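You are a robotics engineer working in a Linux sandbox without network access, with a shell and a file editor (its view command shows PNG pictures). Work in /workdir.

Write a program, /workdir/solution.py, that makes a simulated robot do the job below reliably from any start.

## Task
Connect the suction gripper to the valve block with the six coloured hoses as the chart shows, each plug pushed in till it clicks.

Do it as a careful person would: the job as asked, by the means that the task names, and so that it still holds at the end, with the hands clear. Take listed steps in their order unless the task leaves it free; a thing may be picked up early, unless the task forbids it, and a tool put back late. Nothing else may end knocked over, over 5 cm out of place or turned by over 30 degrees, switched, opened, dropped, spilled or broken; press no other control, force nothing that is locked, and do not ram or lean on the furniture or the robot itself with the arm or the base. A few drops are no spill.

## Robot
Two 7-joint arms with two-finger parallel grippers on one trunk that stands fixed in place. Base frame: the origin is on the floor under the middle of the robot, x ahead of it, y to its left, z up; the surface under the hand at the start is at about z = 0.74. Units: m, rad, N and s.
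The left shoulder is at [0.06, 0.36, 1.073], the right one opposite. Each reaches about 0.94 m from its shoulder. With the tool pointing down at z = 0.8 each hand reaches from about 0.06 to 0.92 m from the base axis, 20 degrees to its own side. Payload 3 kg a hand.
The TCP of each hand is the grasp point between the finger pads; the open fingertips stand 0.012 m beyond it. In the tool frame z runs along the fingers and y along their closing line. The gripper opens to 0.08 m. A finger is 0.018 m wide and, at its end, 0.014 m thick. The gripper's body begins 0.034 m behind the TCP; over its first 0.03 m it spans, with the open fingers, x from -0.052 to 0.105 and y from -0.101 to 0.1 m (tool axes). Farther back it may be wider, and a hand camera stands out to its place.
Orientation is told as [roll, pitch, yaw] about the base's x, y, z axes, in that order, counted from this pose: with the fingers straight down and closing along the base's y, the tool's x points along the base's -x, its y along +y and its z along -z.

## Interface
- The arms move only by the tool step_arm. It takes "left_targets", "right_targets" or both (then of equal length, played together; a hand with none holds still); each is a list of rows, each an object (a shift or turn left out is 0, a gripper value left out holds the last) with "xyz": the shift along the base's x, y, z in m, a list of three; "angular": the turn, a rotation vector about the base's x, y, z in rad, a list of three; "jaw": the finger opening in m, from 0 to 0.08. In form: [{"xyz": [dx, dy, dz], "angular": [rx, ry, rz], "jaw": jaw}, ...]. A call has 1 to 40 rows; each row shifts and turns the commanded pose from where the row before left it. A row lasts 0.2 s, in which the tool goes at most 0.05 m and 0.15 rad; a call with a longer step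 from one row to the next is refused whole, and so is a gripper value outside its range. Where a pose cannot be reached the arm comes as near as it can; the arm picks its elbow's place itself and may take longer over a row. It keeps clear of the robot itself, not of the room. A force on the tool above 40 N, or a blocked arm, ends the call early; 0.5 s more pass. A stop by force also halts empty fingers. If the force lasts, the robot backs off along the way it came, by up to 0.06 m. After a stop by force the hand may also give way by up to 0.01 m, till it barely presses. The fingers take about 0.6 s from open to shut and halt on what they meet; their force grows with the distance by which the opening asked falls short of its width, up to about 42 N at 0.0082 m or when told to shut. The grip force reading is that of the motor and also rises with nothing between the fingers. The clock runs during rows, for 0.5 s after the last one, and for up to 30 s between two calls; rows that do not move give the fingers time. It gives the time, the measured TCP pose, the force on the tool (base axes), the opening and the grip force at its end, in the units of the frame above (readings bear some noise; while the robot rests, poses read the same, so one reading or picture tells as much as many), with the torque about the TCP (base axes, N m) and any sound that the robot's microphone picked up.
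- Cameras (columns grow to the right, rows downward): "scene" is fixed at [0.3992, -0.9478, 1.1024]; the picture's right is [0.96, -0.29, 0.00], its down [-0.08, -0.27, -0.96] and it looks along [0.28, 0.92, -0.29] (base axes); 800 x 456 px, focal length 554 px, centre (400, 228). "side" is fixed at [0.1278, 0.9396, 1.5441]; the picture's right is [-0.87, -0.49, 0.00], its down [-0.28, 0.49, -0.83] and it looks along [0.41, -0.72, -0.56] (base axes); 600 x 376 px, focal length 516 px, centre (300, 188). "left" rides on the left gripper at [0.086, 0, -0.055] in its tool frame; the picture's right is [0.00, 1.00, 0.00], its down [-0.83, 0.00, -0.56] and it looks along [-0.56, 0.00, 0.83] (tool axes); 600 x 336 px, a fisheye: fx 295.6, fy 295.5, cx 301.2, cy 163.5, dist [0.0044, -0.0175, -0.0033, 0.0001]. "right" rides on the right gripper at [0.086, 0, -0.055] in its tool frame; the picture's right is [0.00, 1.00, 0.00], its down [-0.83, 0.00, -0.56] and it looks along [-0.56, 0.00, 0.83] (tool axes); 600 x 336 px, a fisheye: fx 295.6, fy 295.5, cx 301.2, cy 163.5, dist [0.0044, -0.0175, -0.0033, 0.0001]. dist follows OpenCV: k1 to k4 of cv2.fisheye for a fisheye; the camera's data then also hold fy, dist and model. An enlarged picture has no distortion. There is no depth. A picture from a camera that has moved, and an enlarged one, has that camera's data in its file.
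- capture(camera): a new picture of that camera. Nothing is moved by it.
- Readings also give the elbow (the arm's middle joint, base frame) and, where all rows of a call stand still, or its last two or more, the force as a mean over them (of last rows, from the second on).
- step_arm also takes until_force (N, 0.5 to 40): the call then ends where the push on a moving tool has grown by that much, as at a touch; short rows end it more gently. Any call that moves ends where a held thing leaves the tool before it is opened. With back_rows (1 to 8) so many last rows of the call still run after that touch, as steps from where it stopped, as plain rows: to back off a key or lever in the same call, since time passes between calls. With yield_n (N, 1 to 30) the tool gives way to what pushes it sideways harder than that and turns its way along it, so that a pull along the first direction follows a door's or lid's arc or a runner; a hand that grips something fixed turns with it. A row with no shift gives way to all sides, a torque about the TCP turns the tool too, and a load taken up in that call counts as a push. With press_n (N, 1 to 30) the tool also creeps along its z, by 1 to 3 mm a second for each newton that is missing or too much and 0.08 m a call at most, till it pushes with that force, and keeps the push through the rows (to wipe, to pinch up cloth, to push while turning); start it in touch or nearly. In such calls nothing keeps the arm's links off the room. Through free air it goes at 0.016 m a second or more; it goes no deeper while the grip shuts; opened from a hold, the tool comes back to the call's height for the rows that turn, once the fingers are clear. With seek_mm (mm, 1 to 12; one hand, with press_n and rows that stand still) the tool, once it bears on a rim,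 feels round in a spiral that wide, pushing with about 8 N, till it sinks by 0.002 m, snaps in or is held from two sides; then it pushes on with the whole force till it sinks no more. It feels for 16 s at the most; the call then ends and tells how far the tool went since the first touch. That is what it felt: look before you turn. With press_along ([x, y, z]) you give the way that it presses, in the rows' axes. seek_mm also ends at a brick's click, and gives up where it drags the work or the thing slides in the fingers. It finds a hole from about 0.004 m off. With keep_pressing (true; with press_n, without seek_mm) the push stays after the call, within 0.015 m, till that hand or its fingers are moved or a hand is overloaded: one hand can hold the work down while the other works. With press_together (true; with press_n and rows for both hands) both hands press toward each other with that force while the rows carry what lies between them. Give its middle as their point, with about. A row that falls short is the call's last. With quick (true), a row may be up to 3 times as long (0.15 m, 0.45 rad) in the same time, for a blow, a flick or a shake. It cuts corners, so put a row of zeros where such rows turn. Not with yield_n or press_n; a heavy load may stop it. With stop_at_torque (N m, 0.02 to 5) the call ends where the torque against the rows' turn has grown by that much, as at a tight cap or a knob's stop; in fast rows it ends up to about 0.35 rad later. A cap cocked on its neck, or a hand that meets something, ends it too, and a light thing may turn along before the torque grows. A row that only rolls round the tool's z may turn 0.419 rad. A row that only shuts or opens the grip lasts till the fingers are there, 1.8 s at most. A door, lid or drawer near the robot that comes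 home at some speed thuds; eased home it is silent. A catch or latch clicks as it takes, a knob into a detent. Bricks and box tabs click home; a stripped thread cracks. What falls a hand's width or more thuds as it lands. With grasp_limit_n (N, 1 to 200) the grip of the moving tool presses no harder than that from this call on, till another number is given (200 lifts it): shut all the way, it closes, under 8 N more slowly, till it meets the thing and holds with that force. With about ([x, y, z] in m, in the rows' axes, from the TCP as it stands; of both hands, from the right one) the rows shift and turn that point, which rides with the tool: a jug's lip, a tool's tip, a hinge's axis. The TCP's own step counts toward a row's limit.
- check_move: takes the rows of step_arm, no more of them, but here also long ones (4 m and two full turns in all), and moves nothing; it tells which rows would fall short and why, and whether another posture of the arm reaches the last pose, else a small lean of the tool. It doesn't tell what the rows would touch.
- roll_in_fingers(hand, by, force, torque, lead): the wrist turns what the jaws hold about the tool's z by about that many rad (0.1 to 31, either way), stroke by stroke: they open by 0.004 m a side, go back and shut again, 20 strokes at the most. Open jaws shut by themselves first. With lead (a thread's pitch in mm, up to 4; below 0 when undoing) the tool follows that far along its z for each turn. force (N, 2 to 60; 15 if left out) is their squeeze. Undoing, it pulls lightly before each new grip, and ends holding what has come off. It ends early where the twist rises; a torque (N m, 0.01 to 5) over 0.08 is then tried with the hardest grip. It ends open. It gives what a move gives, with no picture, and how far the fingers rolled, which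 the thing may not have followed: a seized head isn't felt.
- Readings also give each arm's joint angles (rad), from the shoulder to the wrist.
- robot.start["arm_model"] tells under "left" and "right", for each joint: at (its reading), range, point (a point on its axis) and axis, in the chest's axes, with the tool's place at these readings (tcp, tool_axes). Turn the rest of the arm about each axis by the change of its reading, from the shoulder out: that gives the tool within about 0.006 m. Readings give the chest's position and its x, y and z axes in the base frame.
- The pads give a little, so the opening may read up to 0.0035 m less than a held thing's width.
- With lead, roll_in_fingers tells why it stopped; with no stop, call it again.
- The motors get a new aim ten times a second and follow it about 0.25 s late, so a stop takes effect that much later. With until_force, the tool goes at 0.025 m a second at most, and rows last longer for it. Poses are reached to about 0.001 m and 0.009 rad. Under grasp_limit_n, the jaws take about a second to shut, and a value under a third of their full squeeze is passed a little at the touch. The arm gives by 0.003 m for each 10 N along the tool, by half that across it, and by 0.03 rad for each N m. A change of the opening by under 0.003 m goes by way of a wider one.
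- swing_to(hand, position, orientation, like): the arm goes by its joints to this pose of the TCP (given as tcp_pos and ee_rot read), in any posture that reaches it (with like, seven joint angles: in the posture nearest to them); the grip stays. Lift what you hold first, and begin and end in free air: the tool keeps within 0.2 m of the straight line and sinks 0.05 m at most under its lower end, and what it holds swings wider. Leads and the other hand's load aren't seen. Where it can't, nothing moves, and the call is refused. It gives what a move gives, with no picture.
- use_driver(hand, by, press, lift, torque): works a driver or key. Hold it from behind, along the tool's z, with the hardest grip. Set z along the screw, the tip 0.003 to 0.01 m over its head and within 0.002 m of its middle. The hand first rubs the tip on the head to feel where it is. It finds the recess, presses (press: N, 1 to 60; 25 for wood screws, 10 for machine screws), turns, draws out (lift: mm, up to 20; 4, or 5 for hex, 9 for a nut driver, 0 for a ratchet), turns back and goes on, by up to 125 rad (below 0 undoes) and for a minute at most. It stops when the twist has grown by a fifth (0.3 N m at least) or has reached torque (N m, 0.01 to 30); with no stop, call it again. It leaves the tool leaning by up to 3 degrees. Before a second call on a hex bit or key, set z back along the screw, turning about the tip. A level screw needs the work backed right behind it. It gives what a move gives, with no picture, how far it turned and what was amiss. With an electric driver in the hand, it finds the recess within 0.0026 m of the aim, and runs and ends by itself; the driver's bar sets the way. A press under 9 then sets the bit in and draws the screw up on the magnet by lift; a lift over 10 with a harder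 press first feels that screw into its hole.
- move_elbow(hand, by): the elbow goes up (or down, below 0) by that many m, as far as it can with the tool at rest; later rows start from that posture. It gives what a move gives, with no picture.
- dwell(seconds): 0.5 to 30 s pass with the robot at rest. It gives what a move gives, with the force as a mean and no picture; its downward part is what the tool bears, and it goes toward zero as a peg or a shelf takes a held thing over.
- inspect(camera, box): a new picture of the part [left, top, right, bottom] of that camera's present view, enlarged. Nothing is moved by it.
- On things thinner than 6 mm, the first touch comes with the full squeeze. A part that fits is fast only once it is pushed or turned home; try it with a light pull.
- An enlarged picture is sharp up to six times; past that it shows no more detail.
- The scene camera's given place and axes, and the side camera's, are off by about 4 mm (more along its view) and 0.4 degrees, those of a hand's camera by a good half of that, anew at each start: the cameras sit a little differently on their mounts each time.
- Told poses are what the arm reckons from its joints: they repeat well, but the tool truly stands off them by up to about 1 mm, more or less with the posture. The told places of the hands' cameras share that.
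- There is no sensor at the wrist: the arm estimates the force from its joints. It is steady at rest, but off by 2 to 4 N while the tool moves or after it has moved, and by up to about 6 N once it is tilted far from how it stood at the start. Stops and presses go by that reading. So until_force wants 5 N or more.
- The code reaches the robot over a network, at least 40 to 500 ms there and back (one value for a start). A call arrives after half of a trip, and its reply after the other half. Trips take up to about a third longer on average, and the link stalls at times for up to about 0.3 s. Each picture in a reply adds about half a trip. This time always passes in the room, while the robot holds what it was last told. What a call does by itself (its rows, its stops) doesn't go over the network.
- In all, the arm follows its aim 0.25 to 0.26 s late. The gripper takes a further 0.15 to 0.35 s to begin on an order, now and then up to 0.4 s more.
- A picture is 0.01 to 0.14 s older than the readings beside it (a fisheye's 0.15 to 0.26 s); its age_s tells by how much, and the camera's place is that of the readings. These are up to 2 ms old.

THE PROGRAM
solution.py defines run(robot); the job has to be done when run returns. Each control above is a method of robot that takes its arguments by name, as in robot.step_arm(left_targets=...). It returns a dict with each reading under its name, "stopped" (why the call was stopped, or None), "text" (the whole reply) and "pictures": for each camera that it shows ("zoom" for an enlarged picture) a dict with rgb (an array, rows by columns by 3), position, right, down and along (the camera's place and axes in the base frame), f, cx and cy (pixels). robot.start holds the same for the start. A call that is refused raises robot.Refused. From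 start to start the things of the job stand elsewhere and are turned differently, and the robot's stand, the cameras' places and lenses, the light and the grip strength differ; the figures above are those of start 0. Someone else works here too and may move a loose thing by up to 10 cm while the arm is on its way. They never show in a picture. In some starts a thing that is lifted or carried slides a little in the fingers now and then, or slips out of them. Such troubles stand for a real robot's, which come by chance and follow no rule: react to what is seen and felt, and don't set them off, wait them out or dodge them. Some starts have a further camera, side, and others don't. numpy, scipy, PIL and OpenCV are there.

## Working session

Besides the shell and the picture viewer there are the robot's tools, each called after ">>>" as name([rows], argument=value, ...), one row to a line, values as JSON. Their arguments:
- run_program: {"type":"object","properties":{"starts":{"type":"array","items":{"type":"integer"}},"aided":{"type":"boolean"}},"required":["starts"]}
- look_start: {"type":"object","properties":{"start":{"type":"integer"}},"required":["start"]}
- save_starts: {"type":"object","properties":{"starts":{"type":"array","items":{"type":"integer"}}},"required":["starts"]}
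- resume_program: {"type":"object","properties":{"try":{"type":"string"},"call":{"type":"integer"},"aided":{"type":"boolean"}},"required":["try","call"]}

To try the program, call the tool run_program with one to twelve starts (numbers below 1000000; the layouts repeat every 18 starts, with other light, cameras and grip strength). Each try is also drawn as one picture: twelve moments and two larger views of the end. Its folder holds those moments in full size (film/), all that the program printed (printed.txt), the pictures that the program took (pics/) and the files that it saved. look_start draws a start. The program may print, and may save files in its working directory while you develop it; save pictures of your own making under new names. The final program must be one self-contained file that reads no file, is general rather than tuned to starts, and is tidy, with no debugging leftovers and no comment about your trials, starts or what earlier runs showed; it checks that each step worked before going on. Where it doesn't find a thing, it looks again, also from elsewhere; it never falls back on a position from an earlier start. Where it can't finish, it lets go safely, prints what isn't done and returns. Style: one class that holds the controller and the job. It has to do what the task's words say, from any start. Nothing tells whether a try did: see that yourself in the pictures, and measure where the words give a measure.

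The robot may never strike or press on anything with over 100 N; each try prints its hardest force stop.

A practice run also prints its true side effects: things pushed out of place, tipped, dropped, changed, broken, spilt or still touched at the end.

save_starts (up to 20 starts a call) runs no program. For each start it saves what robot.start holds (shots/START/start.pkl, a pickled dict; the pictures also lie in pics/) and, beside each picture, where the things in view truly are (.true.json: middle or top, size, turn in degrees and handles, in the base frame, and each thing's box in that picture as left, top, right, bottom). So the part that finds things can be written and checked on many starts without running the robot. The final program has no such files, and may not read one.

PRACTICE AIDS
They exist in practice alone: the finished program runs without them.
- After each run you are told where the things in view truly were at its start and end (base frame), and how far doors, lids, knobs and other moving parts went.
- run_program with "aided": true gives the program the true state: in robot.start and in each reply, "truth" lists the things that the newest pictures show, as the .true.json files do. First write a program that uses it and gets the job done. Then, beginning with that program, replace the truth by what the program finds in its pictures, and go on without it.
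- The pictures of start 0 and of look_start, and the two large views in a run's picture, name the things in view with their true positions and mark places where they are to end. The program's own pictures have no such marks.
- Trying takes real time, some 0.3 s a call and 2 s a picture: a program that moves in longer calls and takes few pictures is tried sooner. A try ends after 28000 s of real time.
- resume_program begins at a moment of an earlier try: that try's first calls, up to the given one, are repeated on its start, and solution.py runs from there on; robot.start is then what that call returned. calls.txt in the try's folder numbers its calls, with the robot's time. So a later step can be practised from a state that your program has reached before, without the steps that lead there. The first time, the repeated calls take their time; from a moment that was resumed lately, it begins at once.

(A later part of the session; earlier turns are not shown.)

```bash
cd /workdir
for s in 504 505 506 507 511 513 514 521; do echo == $s; grep -c . runs/017_start$s/log.txt; grep -E "INJECT|!!|Trying|END|MISSED|RELAY|pull_out|thud" runs/017_start$s/log.txt | cut -c1-130 | head -30; done
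```

```text
== 504
524
 121.3 INJECT SLIP right black
            ['heard: thud']
 127.4   !! push_in the black hose slipped from the right hand
 127.4   !! push_in the black hose slipped from the right hand
 127.4 Trying again: the black hose slipped from the right hand.
 127.4 pull_out left black 
 423.1 INJECT SLIP left green
 429.3   !! push_in the green hose slipped from the left hand
 429.3   !! push_in the green hose slipped from the left hand
 429.3 Trying again: the green hose slipped from the left hand.
 429.3 pull_out right green 
 579.9 MISSED r None
 698.6 INJECT SLIP right red
            ['heard: thud']
 704.7   !! push_in the red hose slipped from the right hand
 704.7   !! push_in the red hose slipped from the right hand
 704.7 Trying again: the red hose slipped from the right hand.
 704.7 pull_out left red 
 798.5 END wall 1576
== 505
744
  60.6 RELAY [array([ 0.7 , -0.75,  0.9 ]), array([ 0.7 , -0.75,  1.24]), array([ 0.61, -0.65,  1.39]), array([ 0.61, -0.03,  1.39
 310.9 INJECT SLIP right blue
            ['heard: thud']
 317.1   !! push_in the blue hose slipped from the right hand
 317.1   !! push_in the blue hose slipped from the right hand
 317.1 Trying again: the blue hose slipped from the right hand.
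 317.1 pull_out left blue 
 510.0 RELAY [array([ 0.6 , -0.75,  0.9 ]), array([ 0.6 , -0.75,  1.24]), array([ 0.61, -0.65,  1.39]), array([ 0.61, -0.13,  1.39
 673.2 MISSED r None
 709.5 MISSED r None
 731.3 MISSED r None
 731.3 RELAY [array([0.67, 0.45, 0.9 ]), array([0.67, 0.45, 1.24]), array([0.61, 0.35, 1.39]), array([ 0.61, -0.06,  1.39]), array
 791.4 INJECT SLIP right orange
 797.9   !! push_in the orange hose slipped from the right hand
 797.9   !! push_in the orange hose slipped from the right hand
 797.9 Trying again: the orange hose slipped from the right hand.
 846.7 MISSED r None
 846.7 RELAY [array([0.7 , 0.45, 0.9 ]), array([0.7 , 0.45, 1.24]), array([0.61, 0.35, 1.39]), array([ 0.61, -0.06,  1.39]), array
1003.8 INJECT SLIP right green
1010.1   !! push_in the green hose slipped from the right hand
1010.1   !! push_in the green hose slipped from the right hand
1010.1 Trying again: the green hose slipped from the right hand.
1010.1 pull_out left green 
1057.9 MISSED r None
1083.3 MISSED r None
1105.0 MISSED r None
1105.0 RELAY [array([0.7 , 0.45, 0.9 ]), array([0.7 , 0.45, 1.24]), array([0.61, 0.35, 1.39]), array([ 0.61, -0.06,  1.39]), array
1265.7 END wall 2415
== 506
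651
 107.5 MISSED l None
 180.2 INJECT SLIP right black
            ['heard: thud']
 185.5   !! push_in the black hose slipped from the right hand
 185.5   !! push_in the black hose slipped from the right hand
 185.5 Trying again: the black hose slipped from the right hand.
 185.5 pull_out left black 
 408.2 INJECT SLIP right orange
 413.6   !! push_in the orange hose slipped from the right hand
 413.6   !! push_in the orange hose slipped from the right hand
 413.6 Trying again: the orange hose slipped from the right hand.
 413.6 pull_out left orange 
 539.5 MISSED l 0.0161
 576.2 MISSED l 0.0166
 597.9 MISSED l 0.0039
 597.9 RELAY [array([ 0.65, -0.65,  0.9 ]), array([ 0.65, -0.65,  1.24]), array([ 0.59, -0.55,  1.39]), array([0.59, 0.07, 1.39]),
 770.3 INJECT SLIP right green
            ['heard: thud']
 775.8   !! push_in the green hose slipped from the right hand
 775.8   !! push_in the green hose slipped from the right hand
 775.8 Trying again: the green hose slipped from the right hand.
 775.8 pull_out left green 
 930.1 END wall 2085
== 507
542
  82.9 INJECT SLIP left yellow
            ['heard: thud']
  88.5   !! push_in the yellow hose slipped from the left hand
  88.5   !! push_in the yellow hose slipped from the left hand
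  88.5 Trying again: the yellow hose slipped from the left hand.
  88.5 pull_out right yellow 
 209.2 MISSED l None
 397.1 INJECT SLIP left black
 402.6   !! push_in the black hose slipped from the left hand
 402.6   !! push_in the black hose slipped from the left hand
 402.6 Trying again: the black hose slipped from the left hand.
 402.6 pull_out right black 
 445.1 MISSED l None
 652.9 INJECT SLIP left red
            ['heard: thud']
 658.4   !! push_in the red hose slipped from the left hand
 658.4   !! push_in the red hose slipped from the left hand
 658.4 Trying again: the red hose slipped from the left hand.
 658.4 pull_out right red 
 774.0 END wall 1602
== 511
596
 248.2 INJECT SLIP right black
            ['heard: thud']
 254.7   !! push_in the black hose slipped from the right hand
 254.7   !! push_in the black hose slipped from the right hand
 254.7 Trying again: the black hose slipped from the right hand.
 254.7 pull_out left black 
 454.9 INJECT SLIP left green
 461.3   !! push_in the green hose slipped from the left hand
 461.3   !! push_in the green hose slipped from the left hand
 461.3 Trying again: the green hose slipped from the left hand.
 491.8 MISSED l None
 515.7 MISSED l None
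 536.1 MISSED l None
 536.1 RELAY [array([ 0.75, -0.6 ,  0.9 ]), array([ 0.75, -0.6 ,  1.24]), array([ 0.64, -0.5 ,  1.39]), array([ 0.64, -0.04,  1.39
 709.9 MISSED l None
 737.0 MISSED l None
 750.8 RELAY [array([ 0.62, -0.6 ,  0.9 ]), array([ 0.62, -0.6 ,  1.24]), array([ 0.64, -0.5 ,  1.39]), array([ 0.64, -0.02,  1.39
 828.6 INJECT SLIP right orange
            ['heard: thud']
 835.1   !! push_in the orange hose slipped from the right hand
 835.1   !! push_in the orange hose slipped from the right hand
 835.1 Trying again: the orange hose slipped from the right hand.
 835.1 pull_out left orange 
1013.0 END wall 2160
== 513
552
  41.9 RELAY [array([ 0.79, -0.65,  0.9 ]), array([ 0.74, -0.65,  1.24]), array([ 0.61, -0.55,  1.39]), array([ 0.61, -0.14,  1.39
            ['heard: thud', 'stopped in row 31 (right hand): the held thing left the tool; the commanded pose is now the measured 
  54.8   !! lay_out the black hose slipped from the right hand
  54.8 Trying again: the black hose slipped from the right hand.
  90.3 RELAY [array([ 0.61, -0.65,  0.9 ]), array([ 0.61, -0.65,  1.24]), array([ 0.65, -0.55,  1.39]), array([ 0.65, -0.08,  1.39
 154.1 INJECT SLIP right black
            ['heard: thud']
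 159.3   !! push_in the black hose slipped from the right hand
 159.3   !! push_in the black hose slipped from the right hand
 159.3 Trying again: the black hose slipped from the right hand.
 159.3 pull_out left black 
 420.7 INJECT SLIP left orange
            ['heard: thud']
 426.2   !! push_in the orange hose slipped from the left hand
 426.2   !! push_in the orange hose slipped from the left hand
 426.2 Trying again: the orange hose slipped from the left hand.
 426.2 pull_out right orange 
 604.5 INJECT SLIP right red
            ['heard: thud']
 609.9   !! push_in the red hose slipped from the right hand
 609.9   !! push_in the red hose slipped from the right hand
 609.9 Trying again: the red hose slipped from the right hand.
 609.9 pull_out left red 
 659.5 MISSED r 0.0164
 686.5 RELAY [array([0.7 , 0.55, 0.9 ]), array([0.7 , 0.55, 1.24]), array([0.59, 0.45, 1.39]), array([ 0.59, -0.01,  1.39]), array
 790.5 END wall 1646
== 514
554
 199.6 INJECT SLIP right black
            ['heard: thud']
 205.8   !! push_in the black hose slipped from the right hand
 205.8   !! push_in the black hose slipped from the right hand
 205.8 Trying again: the black hose slipped from the right hand.
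 205.8 pull_out left black 
 431.5 INJECT SLIP left red
 437.5   !! push_in the red hose slipped from the left hand
 437.5   !! push_in the red hose slipped from the left hand
 437.5 Trying again: the red hose slipped from the left hand.
 597.6 INJECT SLIP left orange
            ['heard: thud']
 603.6   !! push_in the orange hose slipped from the left hand
 603.6   !! push_in the orange hose slipped from the left hand
 603.6 Trying again: the orange hose slipped from the left hand.
 603.6 pull_out right orange 
 659.0 MISSED l 0.0168
 690.9 MISSED l 0.0168
 719.6 MISSED l 0.0172
 719.6 RELAY [array([ 0.7 , -0.65,  0.9 ]), array([ 0.7 , -0.65,  1.24]), array([ 0.61, -0.55,  1.39]), array([0.61, 0.01, 1.39]),
 878.2 END wall 1685
== 521
551
 133.2 INJECT SLIP right blue
            ['heard: thud']
 138.9   !! push_in the blue hose slipped from the right hand
 138.9   !! push_in the blue hose slipped from the right hand
 138.9 Trying again: the blue hose slipped from the right hand.
 138.9 pull_out left blue 
 384.4 INJECT SLIP right black
            ['heard: thud']
 390.0   !! push_in the black hose slipped from the right hand
 390.0   !! push_in the black hose slipped from the right hand
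 390.0 Trying again: the black hose slipped from the right hand.
 390.0 pull_out left black 
 430.1 MISSED r None
 619.3 INJECT SLIP right red
            ['heard: thud']
 624.8   !! push_in the red hose slipped from the right hand
 624.8   !! push_in the red hose slipped from the right hand
 624.8 Trying again: the red hose slipped from the right hand.
 624.8 pull_out left red 
 775.6 END wall 1545
```

```bash
cd /workdir && W=120 ./hl 017 505 | tail -90
```

```text
185 take r: blue plug [.677 -.516 .754 -1.551 -.2] d=-.014 c=1.83 > rp d=-.014 c=1.73 1.53 m011
203 laying r: ([.654, -.604, .773, -1.571, 0. ,])
222 take r: blue READY [.654 -.581 .755 -1.562 .26] c=.00 > rR c=.00 1.5 m013
240 drawing [.659 -.677 .835 -1.633 .26] 3.03
240 take l: blue hose [.688 -.106 .752 1.312 0.] d=.138 jaw=.016 c=2.84 > lh d=.138 c=2.84 m014
253 laying l: ([.614, .212, .772, 1.571, 0. ,]), r: ([.614, -.23 , .82 , -1.571, .26 ,])
273 drawing [.613 -.278 .835 -1.568 .26] .82
273 take l: blue READY [.606 .347 .755 1.731 .26] c=.00 > lR c=.00 1.47 m016 | IN l
310 INJECT SLIP right blue
[heard: thud] | IN r | IN push_in | IN push_in
317 Trying again: the blue hose slipped from the right hand.
317 pull_out left blue
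[heard: pop]
339 drawing [.697 .339 .835 1.507 .26] 1.0
347 drawing [.692 .378 .835 1.508 .26] 2.62
347 take r: blue SHALLOW [.671 -.242 .757 -1.021 .1] c=.30 > rS c=.30 1.48 m019 | IN r
[the right tool went since the first touch: [.0068, .0004, .0002], stopped in row 3 (right hand): it sank and bears again, or is held from two sides; the commanded pose is now the measured one] | IN l
405 check_ports
425 NEXT yellow call 173 m020
425 take r: yellow hose [.732 -.213 .754 -1.413 .2] d=.270 jaw=.017 c=4.13 > rh d=.258 c=4.02 m021
448 laying r: ([.634, -.393, .775, -1.451, .2 ,])
475 take r: yellow READY [.597 -.634 .755 -1.937 .26] c=.00 > rR c=.00 1.4 m023
493 drawing [.604 -.76 .835 -1.571 .26] 3.8
498 drawing None inf
505 drawing None inf
510 drawing None inf
510 RELAY [([.6 , -.75, .9]), ([.6 , -.75, 1.24]), ([.61, -.65, 1.39]), ([.61, -.13, 1.39]), ([.61, -.14, 1.31]), ([.61,
541 drawing [.614 -.76 .835 -1.571 .26] 3.8
541 take l: yellow plug [.606 -.072 .756 -1.496 0.] c=1.98 > lp d=-.014 c=2.03 1.41 m028
557 laying l: ([.614, .244, .777, -1.571, 0. ,]), r: ([.614, -.338, .82 , -1.571, .26 ,])
579 drawing [.618 -.43 .835 -1.582 .26] .88
579 take l: yellow SHALLOW [.649 .234 .757 1.322 .1] c=.30 > lS c=.30 1.38 m030 | IN l | IN r
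632 NEXT orange call 251 m031
632 take l: orange READY [.669 .283 .755 1.351 .26] c=.00 > lR c=.00 1.51 m032
652 drawing [.667 .397 .835 1.552 .26] 2.75
657 drawing [.667 .439 .835 1.569 .26] 2.62
657 take r: orange SHALLOW [.668 -.188 .757 -1.532 .1] c=.30 > rS c=.30 1.59 m034
673 MISSED r None
682 drawing [.667 .46 .835 1.571 .26] 3.8
692 drawing None inf
692 take r: orange SHALLOW [.668 -.125 .757 -1.557 .1] c=1.80 > rS c=.30 1.58 m037
709 MISSED r None
714 drawing None inf
714 take r: orange SHALLOW [.668 -.124 .757 -1.555 .1] c=3.30 > rS c=1.80 1.59 m039
731 MISSED r None
731 RELAY [([.67, .45, .9]), ([.67, .45, 1.24]), ([.61, .35, 1.39]), ([.61, -.06, 1.39]), ([.61, -.04, 1.31]), ([.61, .0
763 drawing None inf
768 drawing None inf
768 take r: orange SHALLOW [.605 -.088 .757 -1.141 .1] c=.30 > rS c=.30 1.43 m042
791 INJECT SLIP right orange | IN r | IN push_in | IN push_in
797 Trying again: the orange hose slipped from the right hand.
801 drawing [.704 .46 .835 1.571 .26] 3.8
812 drawing None inf
812 take r: orange SHALLOW [.635 -.097 .757 -1.631 .1] c=1.80
819 close r None None m045
829 drawing None inf
829 take r: orange SHALLOW [.633 -.119 .757 -1.746 .1] c=1.80 > rS c=1.80 1.55 m047
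846 MISSED r None
846 RELAY [([.7 , .45, .9]), ([.7 , .45, 1.24]), ([.61, .35, 1.39]), ([.61, -.06, 1.39]), ([.61, -.04, 1.31]), ([.61, .0
875 drawing None inf
882 drawing None inf
886 drawing None inf
886 take r: orange SHALLOW [.601 -.093 .757 -1.243 .1] c=.30 > rS c=.30 1.57 m051 | IN r | IN l
942 NEXT green call 369 m052
942 take r: green READY [.612 -.509 .755 -1.529 .26] c=.00 > rR c=.00 1.48 m053
961 drawing [.607 -.588 .835 -1.545 .26] 1.11
965 drawing [.604 -.625 .835 -1.553 .26] 1.0
965 take l: green READY [.594 .001 .755 1.582 .26] jaw=.025 c=.00 > lS c=.30 1.44 m055 | IN l
1003 INJECT SLIP right green | IN r | IN push_in | IN push_in
1010 Trying again: the green hose slipped from the right hand.
1010 pull_out left green
[heard: pop]
1032 drawing [.704 .46 .835 1.571 .26] 3.8
1041 drawing None inf
1041 take r: green SHALLOW [.668 -.126 .757 -1.621 .1] c=1.80 > rS c=1.80 1.41 m058
1057 MISSED r None
1066 drawing None inf
1066 take r: green SHALLOW [.667 -.126 .757 -1.64 .1] c=3.30 > rS c=3.30 1.42 m060
1083 MISSED r None
1088 drawing None inf
1088 take r: green SHALLOW [.667 -.125 .757 -1.637 .1] c=4.80 > rS c=4.80 1.41 m062
1105 MISSED r None
1105 RELAY [([.7 , .45, .9]), ([.7 , .45, 1.24]), ([.61, .35, 1.39]), ([.61, -.06, 1.39]), ([.61, -.04, 1.31]), ([.61, .
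1137 drawing None inf
1137 take r: green SHALLOW [.666 -.097 .757 -1.463 .1] c=1.80 > rS c=1.80 1.39 m064 | IN r | IN l
1189 check_ports
1198 NEXT red call 472 m065
1198 take l: red READY [.581 .121 .755 1.417 .26] c=.00, r: red READY [.562 -.477 .755 -1.524 .26] c=.00 > lR c=.00 1.49 m066 > rR c=.00 1.5 m067 | IN l | IN r
1256 check_ports
1265 END wall 2415
```

```bash
cd /workdir && W=220 ./hl 017 513 20 130 -a | cut -c1-260 | head -50
```

```text
20 #16 l n=4 [.4999, .2012, 1.0359] [.0, .0, .002] err [-.6 -0. .9] F [.0, -1.6, -3.0] w .08 J [.3 -.2 0. 2.4 0. .9 .3]
20 #16 r n=4 [.5008, -.2984, 1.0356] [.002, -.003, .002] err [.3 .4 .6] F [-2.3, 1.1, -.5] w .08 J [.2 -.3 -.1 2.5 -0. .9 .2]
25 #19 l n=22 [.8128, .3118, 1.0355] [.0, .099, -1.902] err [-1.7 .6 .5] F [-3.0, -.8, -1.9] w .08 J [.1 .7 0. 1.1 -.1 1.3 -1.8]
25 #19 r n=22 [.813, -.4087, 1.0352] [.004, .099, 1.903] err [-1.5 .1 .2] F [-1.7, .8, .3] w .08 J [0. .7 -.1 1.1 -.1 1.3 -1.9]
25 ends red {'l': (([.547, .245]), 2.47), 'r': (([.54 , -.374]), 2.49)}
25 ends orange {'l': (([.625, .28]), 2.57), 'r': (([.637, -.337]), 2.52)}
25 ends yellow {'l': (([.675, .406]), 2.49), 'r': (([.692, -.213]), 2.15)}
25 ends green {'l': (([.584, .188]), 2.45), 'r': (([.587, -.431]), 2.49)}
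25 ends blue {'l': (([.645, .185]), 2.56), 'r': (([.645, -.433]), 2.39)}
25 ends black {'l': (([.883, .197]), 2.37), 'r': (([.848, -.42]), 2.5)}
25 NEXT black call 21 m001_next
25 take {'r': 'black plug [.846 -.436 .757 1.528 .2 -.12] d=-.014 jaw=.026 c=1.89'}
35 #22 r n=13 [.8447, -.4361, .8178] [-.121, -.201, 1.529] err [-1. .2 .4] F [-2.0, .4, -.5] w .0263 J [-.1 1.1 -0. 1.1 .3 .9 -1.8]
35 close r black plug [.846 -.43 .754 1.435 .2] d=-.014 jaw=.026 c=1.83 1.36 m002_close
36 #24 r n=3 [.8446, -.4293, .7948] [-.002, -.203, 1.436] err [-1.4 .3 .5] F [1.7, 2.3, .5] w .0263 J [-.1 1.2 -0. .9 .3 1.1 -1.7]
37 #25 r n=3 [.8453, -.4292, .7745] [-.002, -.203, 1.436] err [-.7 .4 .2] F [-1.3, 1.9, .8] w .0263 J [-.1 1.2 -0. .9 .3 1.1 -1.7]
40 #26 r n=12 {'until_force': 8} [.8448, -.4292, .7551] [-.002, -.203, 1.436] err [-1.2 .4 .8] F [.5, 1.7, .6] w .0263 J [-.1 1.3 -0. .8 .3 1.1 -1.7]
41 #27 r n=1 [.8448, -.4293, .755] [-.002, -.203, 1.436] err [-1.2 .3 .7] F [.6, 1.5, .5] w .0125 J [-.1 1.3 -0. .8 .3 1.1 -1.7]
41 gripped r .0125
41 lay_out right
41 RELAY [([.79, -.65, .9]), ([.74, -.65, 1.24]), ([.61, -.55, 1.39]), ([.61, -.14, 1.39]), ([.61, -.16, 1.31]), ([.61, -.29, 1.2]), ([.61, -.45, 1.05]), ([.61, -.59, .92]), ([.61, -.68, .84])]
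46 #28 l n=22 [.4999, .4019, 1.0352] [-.002, .0, .0] err [-.6 .7 .2] F [-.6, -.2, -1.0] w .08 J [0. -.3 -.1 2.5 -0. .9 -.1]
53 #29 r n=31 [.7352, -.6505, 1.2313] [-.389, -.192, 1.796] err [-.8 -1.7 -8.7] F [.2, 1.2, -.3] w .0 J [-.6 .5 .1 1. .4 1.4 -2.3]
['heard: thud', 'stopped in row 31 (right hand): the held thing left the tool; the commanded pose is now the measured one']
54 #30 r n=1 [.7351, -.6506, 1.2315] [-.391, -.192, 1.796] err [-.1 -.1 .2] F [.6, .7, -.3] w .02 J [-.6 .5 .1 1. .4 1.4 -2.3]
54 !! lay_out the black hose slipped from the right hand
54 Trying again: the black hose slipped from the right hand.
60 #31 l n=22 [.4998, .2017, 1.0353] [-.002, .0, .0] err [-.7 .5 .3] F [-.5, .5, -1.6] w .08 J [.2 -.2 .1 2.4 0. .9 .3]
60 #31 r n=22 [.5008, -.2996, 1.0353] [.004, -.004, -.002] err [.3 -.8 .3] F [-.6, 3.1, .0] w .08 J [-.2 -.3 .3 2.5 .1 .9]
60 ends black {'l': (([.968, -.1]), .0), 'r': (([.607, -.558]), 2.37)}
60 m003_map
60 take {'r': 'black READY [.615 -.551 .755 -2.44 .26] d=.009 jaw=.026 c=.00'}
68 #34 r n=31 [.6157, -.5519, .8159] [-.003, -.26, -2.444] err [.5 -.6 1.2] F [-1.2, 1.4, -.2] w .0264 J [.4 .7 -.7 1.9 .4 .8 1.9]
68 close r black READY [.61 -.558 .755 -2.466 .26] d=.009 jaw=.026 c=.00 1.48 m004_close
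69 #36 r n=2 [.6108, -.5588, .7958] [-.003, -.26, -2.461] err [.8 -.7 1.1] F [-.7, .3, .1] w .0264 J [.4 .8 -.7 1.9 .4 .8 1.9]
71 #37 r n=3 [.6115, -.5582, .7759] [-.003, -.26, -2.461] err [1.5 -.1 1.2] F [-1.1, 1.2, 1.4] w .0264 J [.4 .8 -.7 1.9 .4 .8 1.9]
72 #38 r n=2 [.6098, -.5585, .7749] [-.004, -.26, -2.471] err [-.2 -.4 .2] F [.1, 2.1, 1.3] w .0264 J [.4 .8 -.7 1.9 .5 .8 1.9]
75 #39 r n=12 {'until_force': 8} [.6093, -.5585, .7552] [.005, -.26, -2.473] err [-.7 -.4 .5] F [-.9, 1.1, 2.1] w .0264 J [.4 .9 -.7 1.9 .5 .7 1.9]
76 #40 r n=1 [.6094, -.5584, .7555] [.005, -.26, -2.473] err [-.6 -.3 .8] F [-.5, 1.1, 2.8] w .0127 J [.4 .9 -.7 1.9 .5 .7 1.9]
76 gripped r .0127
76 drawing [.61 -.659 .835 -1.571 .26] 3.8
76 draw right [.61 -.6588 .835 -1.5708 .26]
79 #41 r n=15 [.6091, -.6598, .8344] [.009, -.262, -1.579] err [-.9 -1. -.6] F [-.3, 2.2, -2.3] w .0127 J [.1 .7 -.6 2. .2 .5 1.]
81 #42 l n=4 [.4998, .2017, 1.0353] [-.002, .0, -.002] err [-.7 .5 .3] F [-.4, -1.1, -1.6] w .08 J [.2 -.2 .1 2.4 0. .9 .3]
81 ends black {}
81 m005_map
81 drawing None inf
83 #44 l n=4 [.4998, .2017, 1.0353] [-.002, .0, -.002] err [-.7 .5 .3] F [.0, -1.1, -2.0] w .08 J [.2 -.2 .1 2.4 0. .9 .3]
86 #46 l n=12 [.6236, .3714, 1.0351] [-.005, .196, -.005] err [-.9 .2 .1] F [.4, -1.8, -1.6] w .08 J [0. .2 -.1 1.9 0. 1.3 -0.]
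86 ends black {'l': (([.921, -.155]), 1.99)}
```

```bash
cd /workdir && W=220 ./hl 017 505 657 735 -a | cut -c1-230 | head -50; ls runs/017_start505 | grep -E "m03[3-9]"
```

```text
657 #260 r n=4 [.5, -.4004, 1.0342] [.005, .002, .0] err [-.3 -.1 -.8] F [-1.0, -2.0, .9] w .0797 J [-.6 -.3 .5 2.5 .2 1. -.2]
657 ends orange {'r': (([.669, -.198]), 2.14)}
657 m033_map
657 drawing [.667 .439 .835 1.569 .26] 2.62
657 take {'r': 'orange SHALLOW [.668 -.188 .757 -1.532 .1] d=.009 jaw=.026 c=.30'}
664 #262 r n=21 [.6684, -.1876, .8164] [.003, -.099, -1.533] err [.3 -.1 -.9] F [-1.4, -1.6, 2.0] w .0257 J [.1 .6 .2 1.9 -.4 .7 2.1]
664 close r orange SHALLOW [.666 -.196 .757 -1.564 .1] d=.009 jaw=.026 c=.30 1.59 m034_close
665 #264 r n=2 [.6669, -.1954, .7967] [.002, -.099, -1.561] err [.4 .6 -.6] F [-1.4, -1.4, 2.6] w .0257 J [.1 .7 .2 1.9 -.3 .7 2.1]
667 #265 r n=3 [.6666, -.1952, .7763] [.002, -.099, -1.561] err [.1 .8 -1.] F [-1.5, -1.5, 2.8] w .0257 J [.1 .7 .2 1.9 -.3 .6 2.1]
668 #266 r n=2 [.6663, -.1964, .7775] [.002, -.099, -1.561] err [-.2 -.4 .2] F [-1.2, -.6, 1.9] w .0257 J [.2 .7 .1 1.9 -.3 .6 2.1]
671 #267 r n=12 {'until_force': 8} [.667, -.1962, .7629] [.0, -.099, -1.561] err [.5 -.2 5.6] F [-1.0, -1.3, 3.9] w .0257 J [.4 .7 -.1 1.9 0. .6 1.9]
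[touch]
673 #268 r n=3 [.6667, -.1964, .8222] [.002, -.099, -1.561] err [-.3 -.2 -.7] F [-1.5, -1.3, -.4] w .0257 J [.4 .6 -.2 1.9 -0. .7 1.9]
673 MISSED r None
678 #269 r n=22 [.5002, -.4013, 1.0342] [.005, .002, .002] err [-.1 -1. -.8] F [-.7, .3, .2] w .0797 J [.2 -.3 -.3 2.5 -.1 .9 -0.]
682 #271 r n=12 [.6247, -.5715, 1.0344] [.002, .199, .003] err [.4 -1.2 -.6] F [-.5, -1.7, 1.3] w .0797 J [0. .3 -.4 1.7 .1 1.3 -.4]
682 ends orange {}
682 m035_map
682 drawing [.667 .46 .835 1.571 .26] 3.8
682 draw left [.6667 .4597 .835 1.5708 .26]
685 #273 l n=6 [.6669, .4594, .8349] [.003, -.262, 1.571] err [.2 -.3 -.1] F [2.2, .1, -.3] w .0124 J [.1 .5 -.2 2. -.3 .6 1.7]
688 #274 r n=12 [.5006, -.4013, 1.0346] [.001, .0, .0] err [.3 -1. -.4] F [.2, -1.9, .8] w .0797 J [.2 -.3 -.3 2.5 -.1 .9 -0.]
692 #276 r n=12 [.6241, -.5711, 1.0341] [.003, .197, .003] err [-.2 -.8 -.9] F [-2.7, -.3, 1.1] w .0797 J [0. .3 -.4 1.7 .1 1.3 -.4]
692 ends orange {'r': (([.668, -.135]), 2.08)}
692 m036_map
692 drawing None inf
692 take {'r': 'orange SHALLOW [.668 -.125 .757 -1.557 .1] d=.009 jaw=.026 c=1.80'}
700 #278 r n=23 [.6675, -.1264, .8167] [.002, -.098, -1.559] err [-.1 -1.6 -.6] F [-1.2, -1.2, 1.6] w .0265 J [.7 .7 -.3 1.8 .2 .7 1.9]
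700 close r orange SHALLOW [.666 -.133 .757 -1.581 .1] d=.009 jaw=.026 c=.30 1.58 m037_close
702 #280 r n=2 [.6658, -.1346, .7966] [.002, -.099, -1.579] err [-.1 -1.3 -.7] F [-1.2, -.7, 2.1] w .0265 J [.7 .7 -.3 1.8 .2 .7 1.9]
703 #281 r n=3 [.6659, -.1344, .7766] [.002, -.099, -1.579] err [-0. -1.1 -.7] F [-1.6, -1.3, 1.4] w .0265 J [.7 .8 -.3 1.8 .2 .7 1.9]
705 #282 r n=2 [.666, -.1336, .7775] [.002, -.099, -1.579] err [.1 -.3 .2] F [-1.3, -1.0, .7] w .0265 J [.7 .8 -.3 1.8 .2 .7 1.9]
708 #283 r n=12 {'until_force': 8} [.6664, -.1335, .7623] [.0, -.099, -1.579] err [.5 -.2 5.] F [-.6, -.7, 2.7] w .0265 J [.7 .8 -.3 1.8 .2 .7 1.8]
[touch]
709 #284 r n=3 [.6666, -.1338, .8217] [.002, -.099, -1.579] err [.2 -.3 -.6] F [-1.2, -.9, 1.1] w .0265 J [.7 .7 -.3 1.8 .2 .7 1.9]
709 MISSED r None
714 #285 r n=22 [.5002, -.4009, 1.0344] [-.003, -.002, .0] err [-.1 -.6 -.6] F [-2.8, -.6, 1.2] w .0799 J [.4 -.3 -.5 2.5 -.2 1. .1]
714 ends orange {'r': (([.668, -.134]), 1.95)}
714 m038_map
714 drawing None inf
714 take {'r': 'orange SHALLOW [.668 -.124 .757 -1.555 .1] d=.009 jaw=.026 c=3.30'}
722 #287 r n=23 [.6687, -.1242, .8164] [-.002, -.1, -1.555] err [1.1 -0. -.9] F [-1.7, -.8, .6] w .0259 J [.7 .7 -.3 1.8 .2 .7 1.9]
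722 close r orange SHALLOW [.666 -.133 .757 -1.584 .1] d=.009 jaw=.026 c=1.80 1.59 m039_close
724 #289 r n=2 [.6664, -.1335, .796] [-.002, -.1, -1.582] err [.3 -.4 -1.3] F [-3.5, -1.0, .0] w .0259 J [.7 .7 -.3 1.8 .2 .7 1.9]
725 #290 r n=3 [.6667, -.1331, .776] [-.002, -.1, -1.582] err [.6 0. -1.3] F [-1.7, -1.9, 1.8] w .0259 J [.7 .8 -.3 1.8 .2 .7 1.9]
726 #291 r n=2 [.6663, -.1331, .7777] [-.002, -.099, -1.59] err [.2 0. .4] F [-1.8, -1.2, 1.0] w .0259 J [.7 .8 -.3 1.8 .2 .7 1.9]
729 #292 r n=12 {'until_force': 8} [.6667, -.1328, .7618] [-.005, -.097, -1.588] err [.6 .3 4.5] F [-2.8, -1.3, 7.6] w .0262 J [.6 .8 -.3 1.7 .2 .7 1.9]
731 #293 r n=3 [.6656, -.1332, .8175] [-.002, -.1, -1.59] err [-.5 -.1 .2] F [-2.3, -1.2, .8] w .0259 J [.7 .7 -.3 1.8 .2 .7 1.9]
731 MISSED r None
731 RELAY [([.67, .45, .9]), ([.67, .45, 1.24]), ([.61, .35, 1.39]), ([.61, -.06, 1.39]), ([.61, -.04, 1.31]), ([.61, .09, 1.2]), ([.61, .25, 1.05]), ([.61, .39, .92]), ([.61, .48, .84])]
m033_map.jpg
m034_close.jpg
m035_map.jpg
m036_map.jpg
m037_close.jpg
m038_map.jpg
m039_close.jpg
```

```bash
cd /workdir && cat edit.py; head -40 offline.py; ls runs/017_start513/pics | head -20; cat runs/017_start513/pics/002_left.json 2>/dev/null | head -30; awk 'length>120{print FILENAME": "FNR": "length}' src/[a-d]*.py
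```

```text
A,B,C,D,Z=('/workdir/src/%s.py'%x for x in ('a_geom','b_vision','c_plan','d_job','z_dev'))
def sub(f,a,b,n=1):
    s=open(f).read(); assert s.count(a)>=1,(f,a); assert n==0 or s.count(a)==n,(f,a,s.count(a)); open(f,'w').write(s.replace(a,b))
def cut(f,a,b,new):
    s=open(f).read(); i=s.index(a); j=s.index(b,i); open(f,'w').write(s[:i]+new+s[j:])
import sys,glob,re,pickle
exec(open('/workdir/src/a_geom.py').read()+open('/workdir/src/b_vision.py').read()+open('/workdir/src/c_plan.py').read())
import dev
np.set_printoptions(precision=3,suppress=True)
def site_of(run):
    L=open(run+'/log.txt').read()
    arr=lambda t:np.array(t.replace(',',' ').split(),float)
    a=[arr(x) for x in re.findall(r'array\(\[(.*?)\]',re.search(r' blocks .*',L)[0])]
    chart=arr(re.findall(r'letters .* \[(.*?)\]\n',L)[-1])
    rows=dict(left=a[0],right=a[1]); c='blue red yellow green black orange'.split()
    return Record(shoulders={h:np.array([.06,.36*SIDE[h],1.073]) for h in HANDS},rows=rows,misses=[],face=min(r[0] for r in rows.values()),middle=np.mean([r[1] for r in rows.values()]),
      solids=[b for r in rows.values() for b in block_solids(r,r[1]<0)]+[chart_solid(chart)],ports={'left':dict(zip(c,range(6))),'right':dict(zip(c,[2,0,4,1,5,3]))},err=dict(left=a[2],right=a[3]),seated={})
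def surveys(run,site):
    F=sorted(glob.glob(run+'/pics/*_left.json')+glob.glob(run+'/pics/*_right.json')); import json
    ok=[f for f in F if abs(json.load(open(f))['position'][0]-site.face+.36)<.004 and abs(json.load(open(f))['position'][2]-1.09)<.004 and '000_' not in f]
    for f,g in zip(ok,ok[1:]):
        if 'left' in f and 'right' in g and F.index(g)==F.index(f)+1:
            P=[]
            for h,x in zip(HANDS,(f,g)):
                p=dev.load(x[:-5]); tcp=p['position']+[.086,0,-.055]; p['position']=p['position']+site.err[h]@camera_axes(p)
                p['hands']=[carried(make_pose(tcp),q) for q in hand_parts(0.08)[:2]]; P.append(p)
            yield f,top_view(P,(site.face-.38,site.face+.2),(site.middle-.75,site.middle+.75),.0015,[box_corners(b) for b in site.solids])
def view_of(run,t):
    """the map made at second t of a run, and the state then"""
    d=pickle.load(open(min(glob.glob(run+'/v*.pkl'),key=lambda f:abs(int(f[-8:-4])-t)),'rb')); a=d['args']
    if isinstance(d['site'].seated,set): d['site'].seated={(c,h):plug_solid(port_of(d['site'],h,c),d['site'].rows[h][2]) for c,h in d['site'].seated}
    return top_view(*a[:4],[box_corners(b) for b in d['site'].solids],*a[4:]),Record(**d)
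000_left.json
000_left.png
000_right.json
000_right.png
000_scene.json
000_scene.png
000_side.json
000_side.png
002_left.json
002_left.png
003_right.json
003_right.png
006_left.json
006_left.png
007_right.json
007_right.png
009_left.json
009_left.png
010_right.json
010_right.png
{"position": [0.424, 0.2515, 1.0895], "right": [0.0014, 1.0, -0.0011], "down": [0.8266, -0.0005, 0.5628], "along": [0.5628, -0.0016, -0.8266], "f": 295.6, "cx": 301.2, "cy": 163.5, "fy": 295.5, "dist": [0.0044, -0.0175, -0.0033, 0.0001], "model": "fisheye", "age_s": 0.169}src/a_geom.py: 167: 121
src/c_plan.py: 79: 125
src/c_plan.py: 140: 126
src/c_plan.py: 170: 123
src/c_plan.py: 194: 124
src/c_plan.py: 197: 122
src/d_job.py: 145: 125
src/d_job.py: 178: 122
src/d_job.py: 208: 127
src/d_job.py: 214: 129
src/d_job.py: 351: 122
src/d_job.py: 480: 125
```

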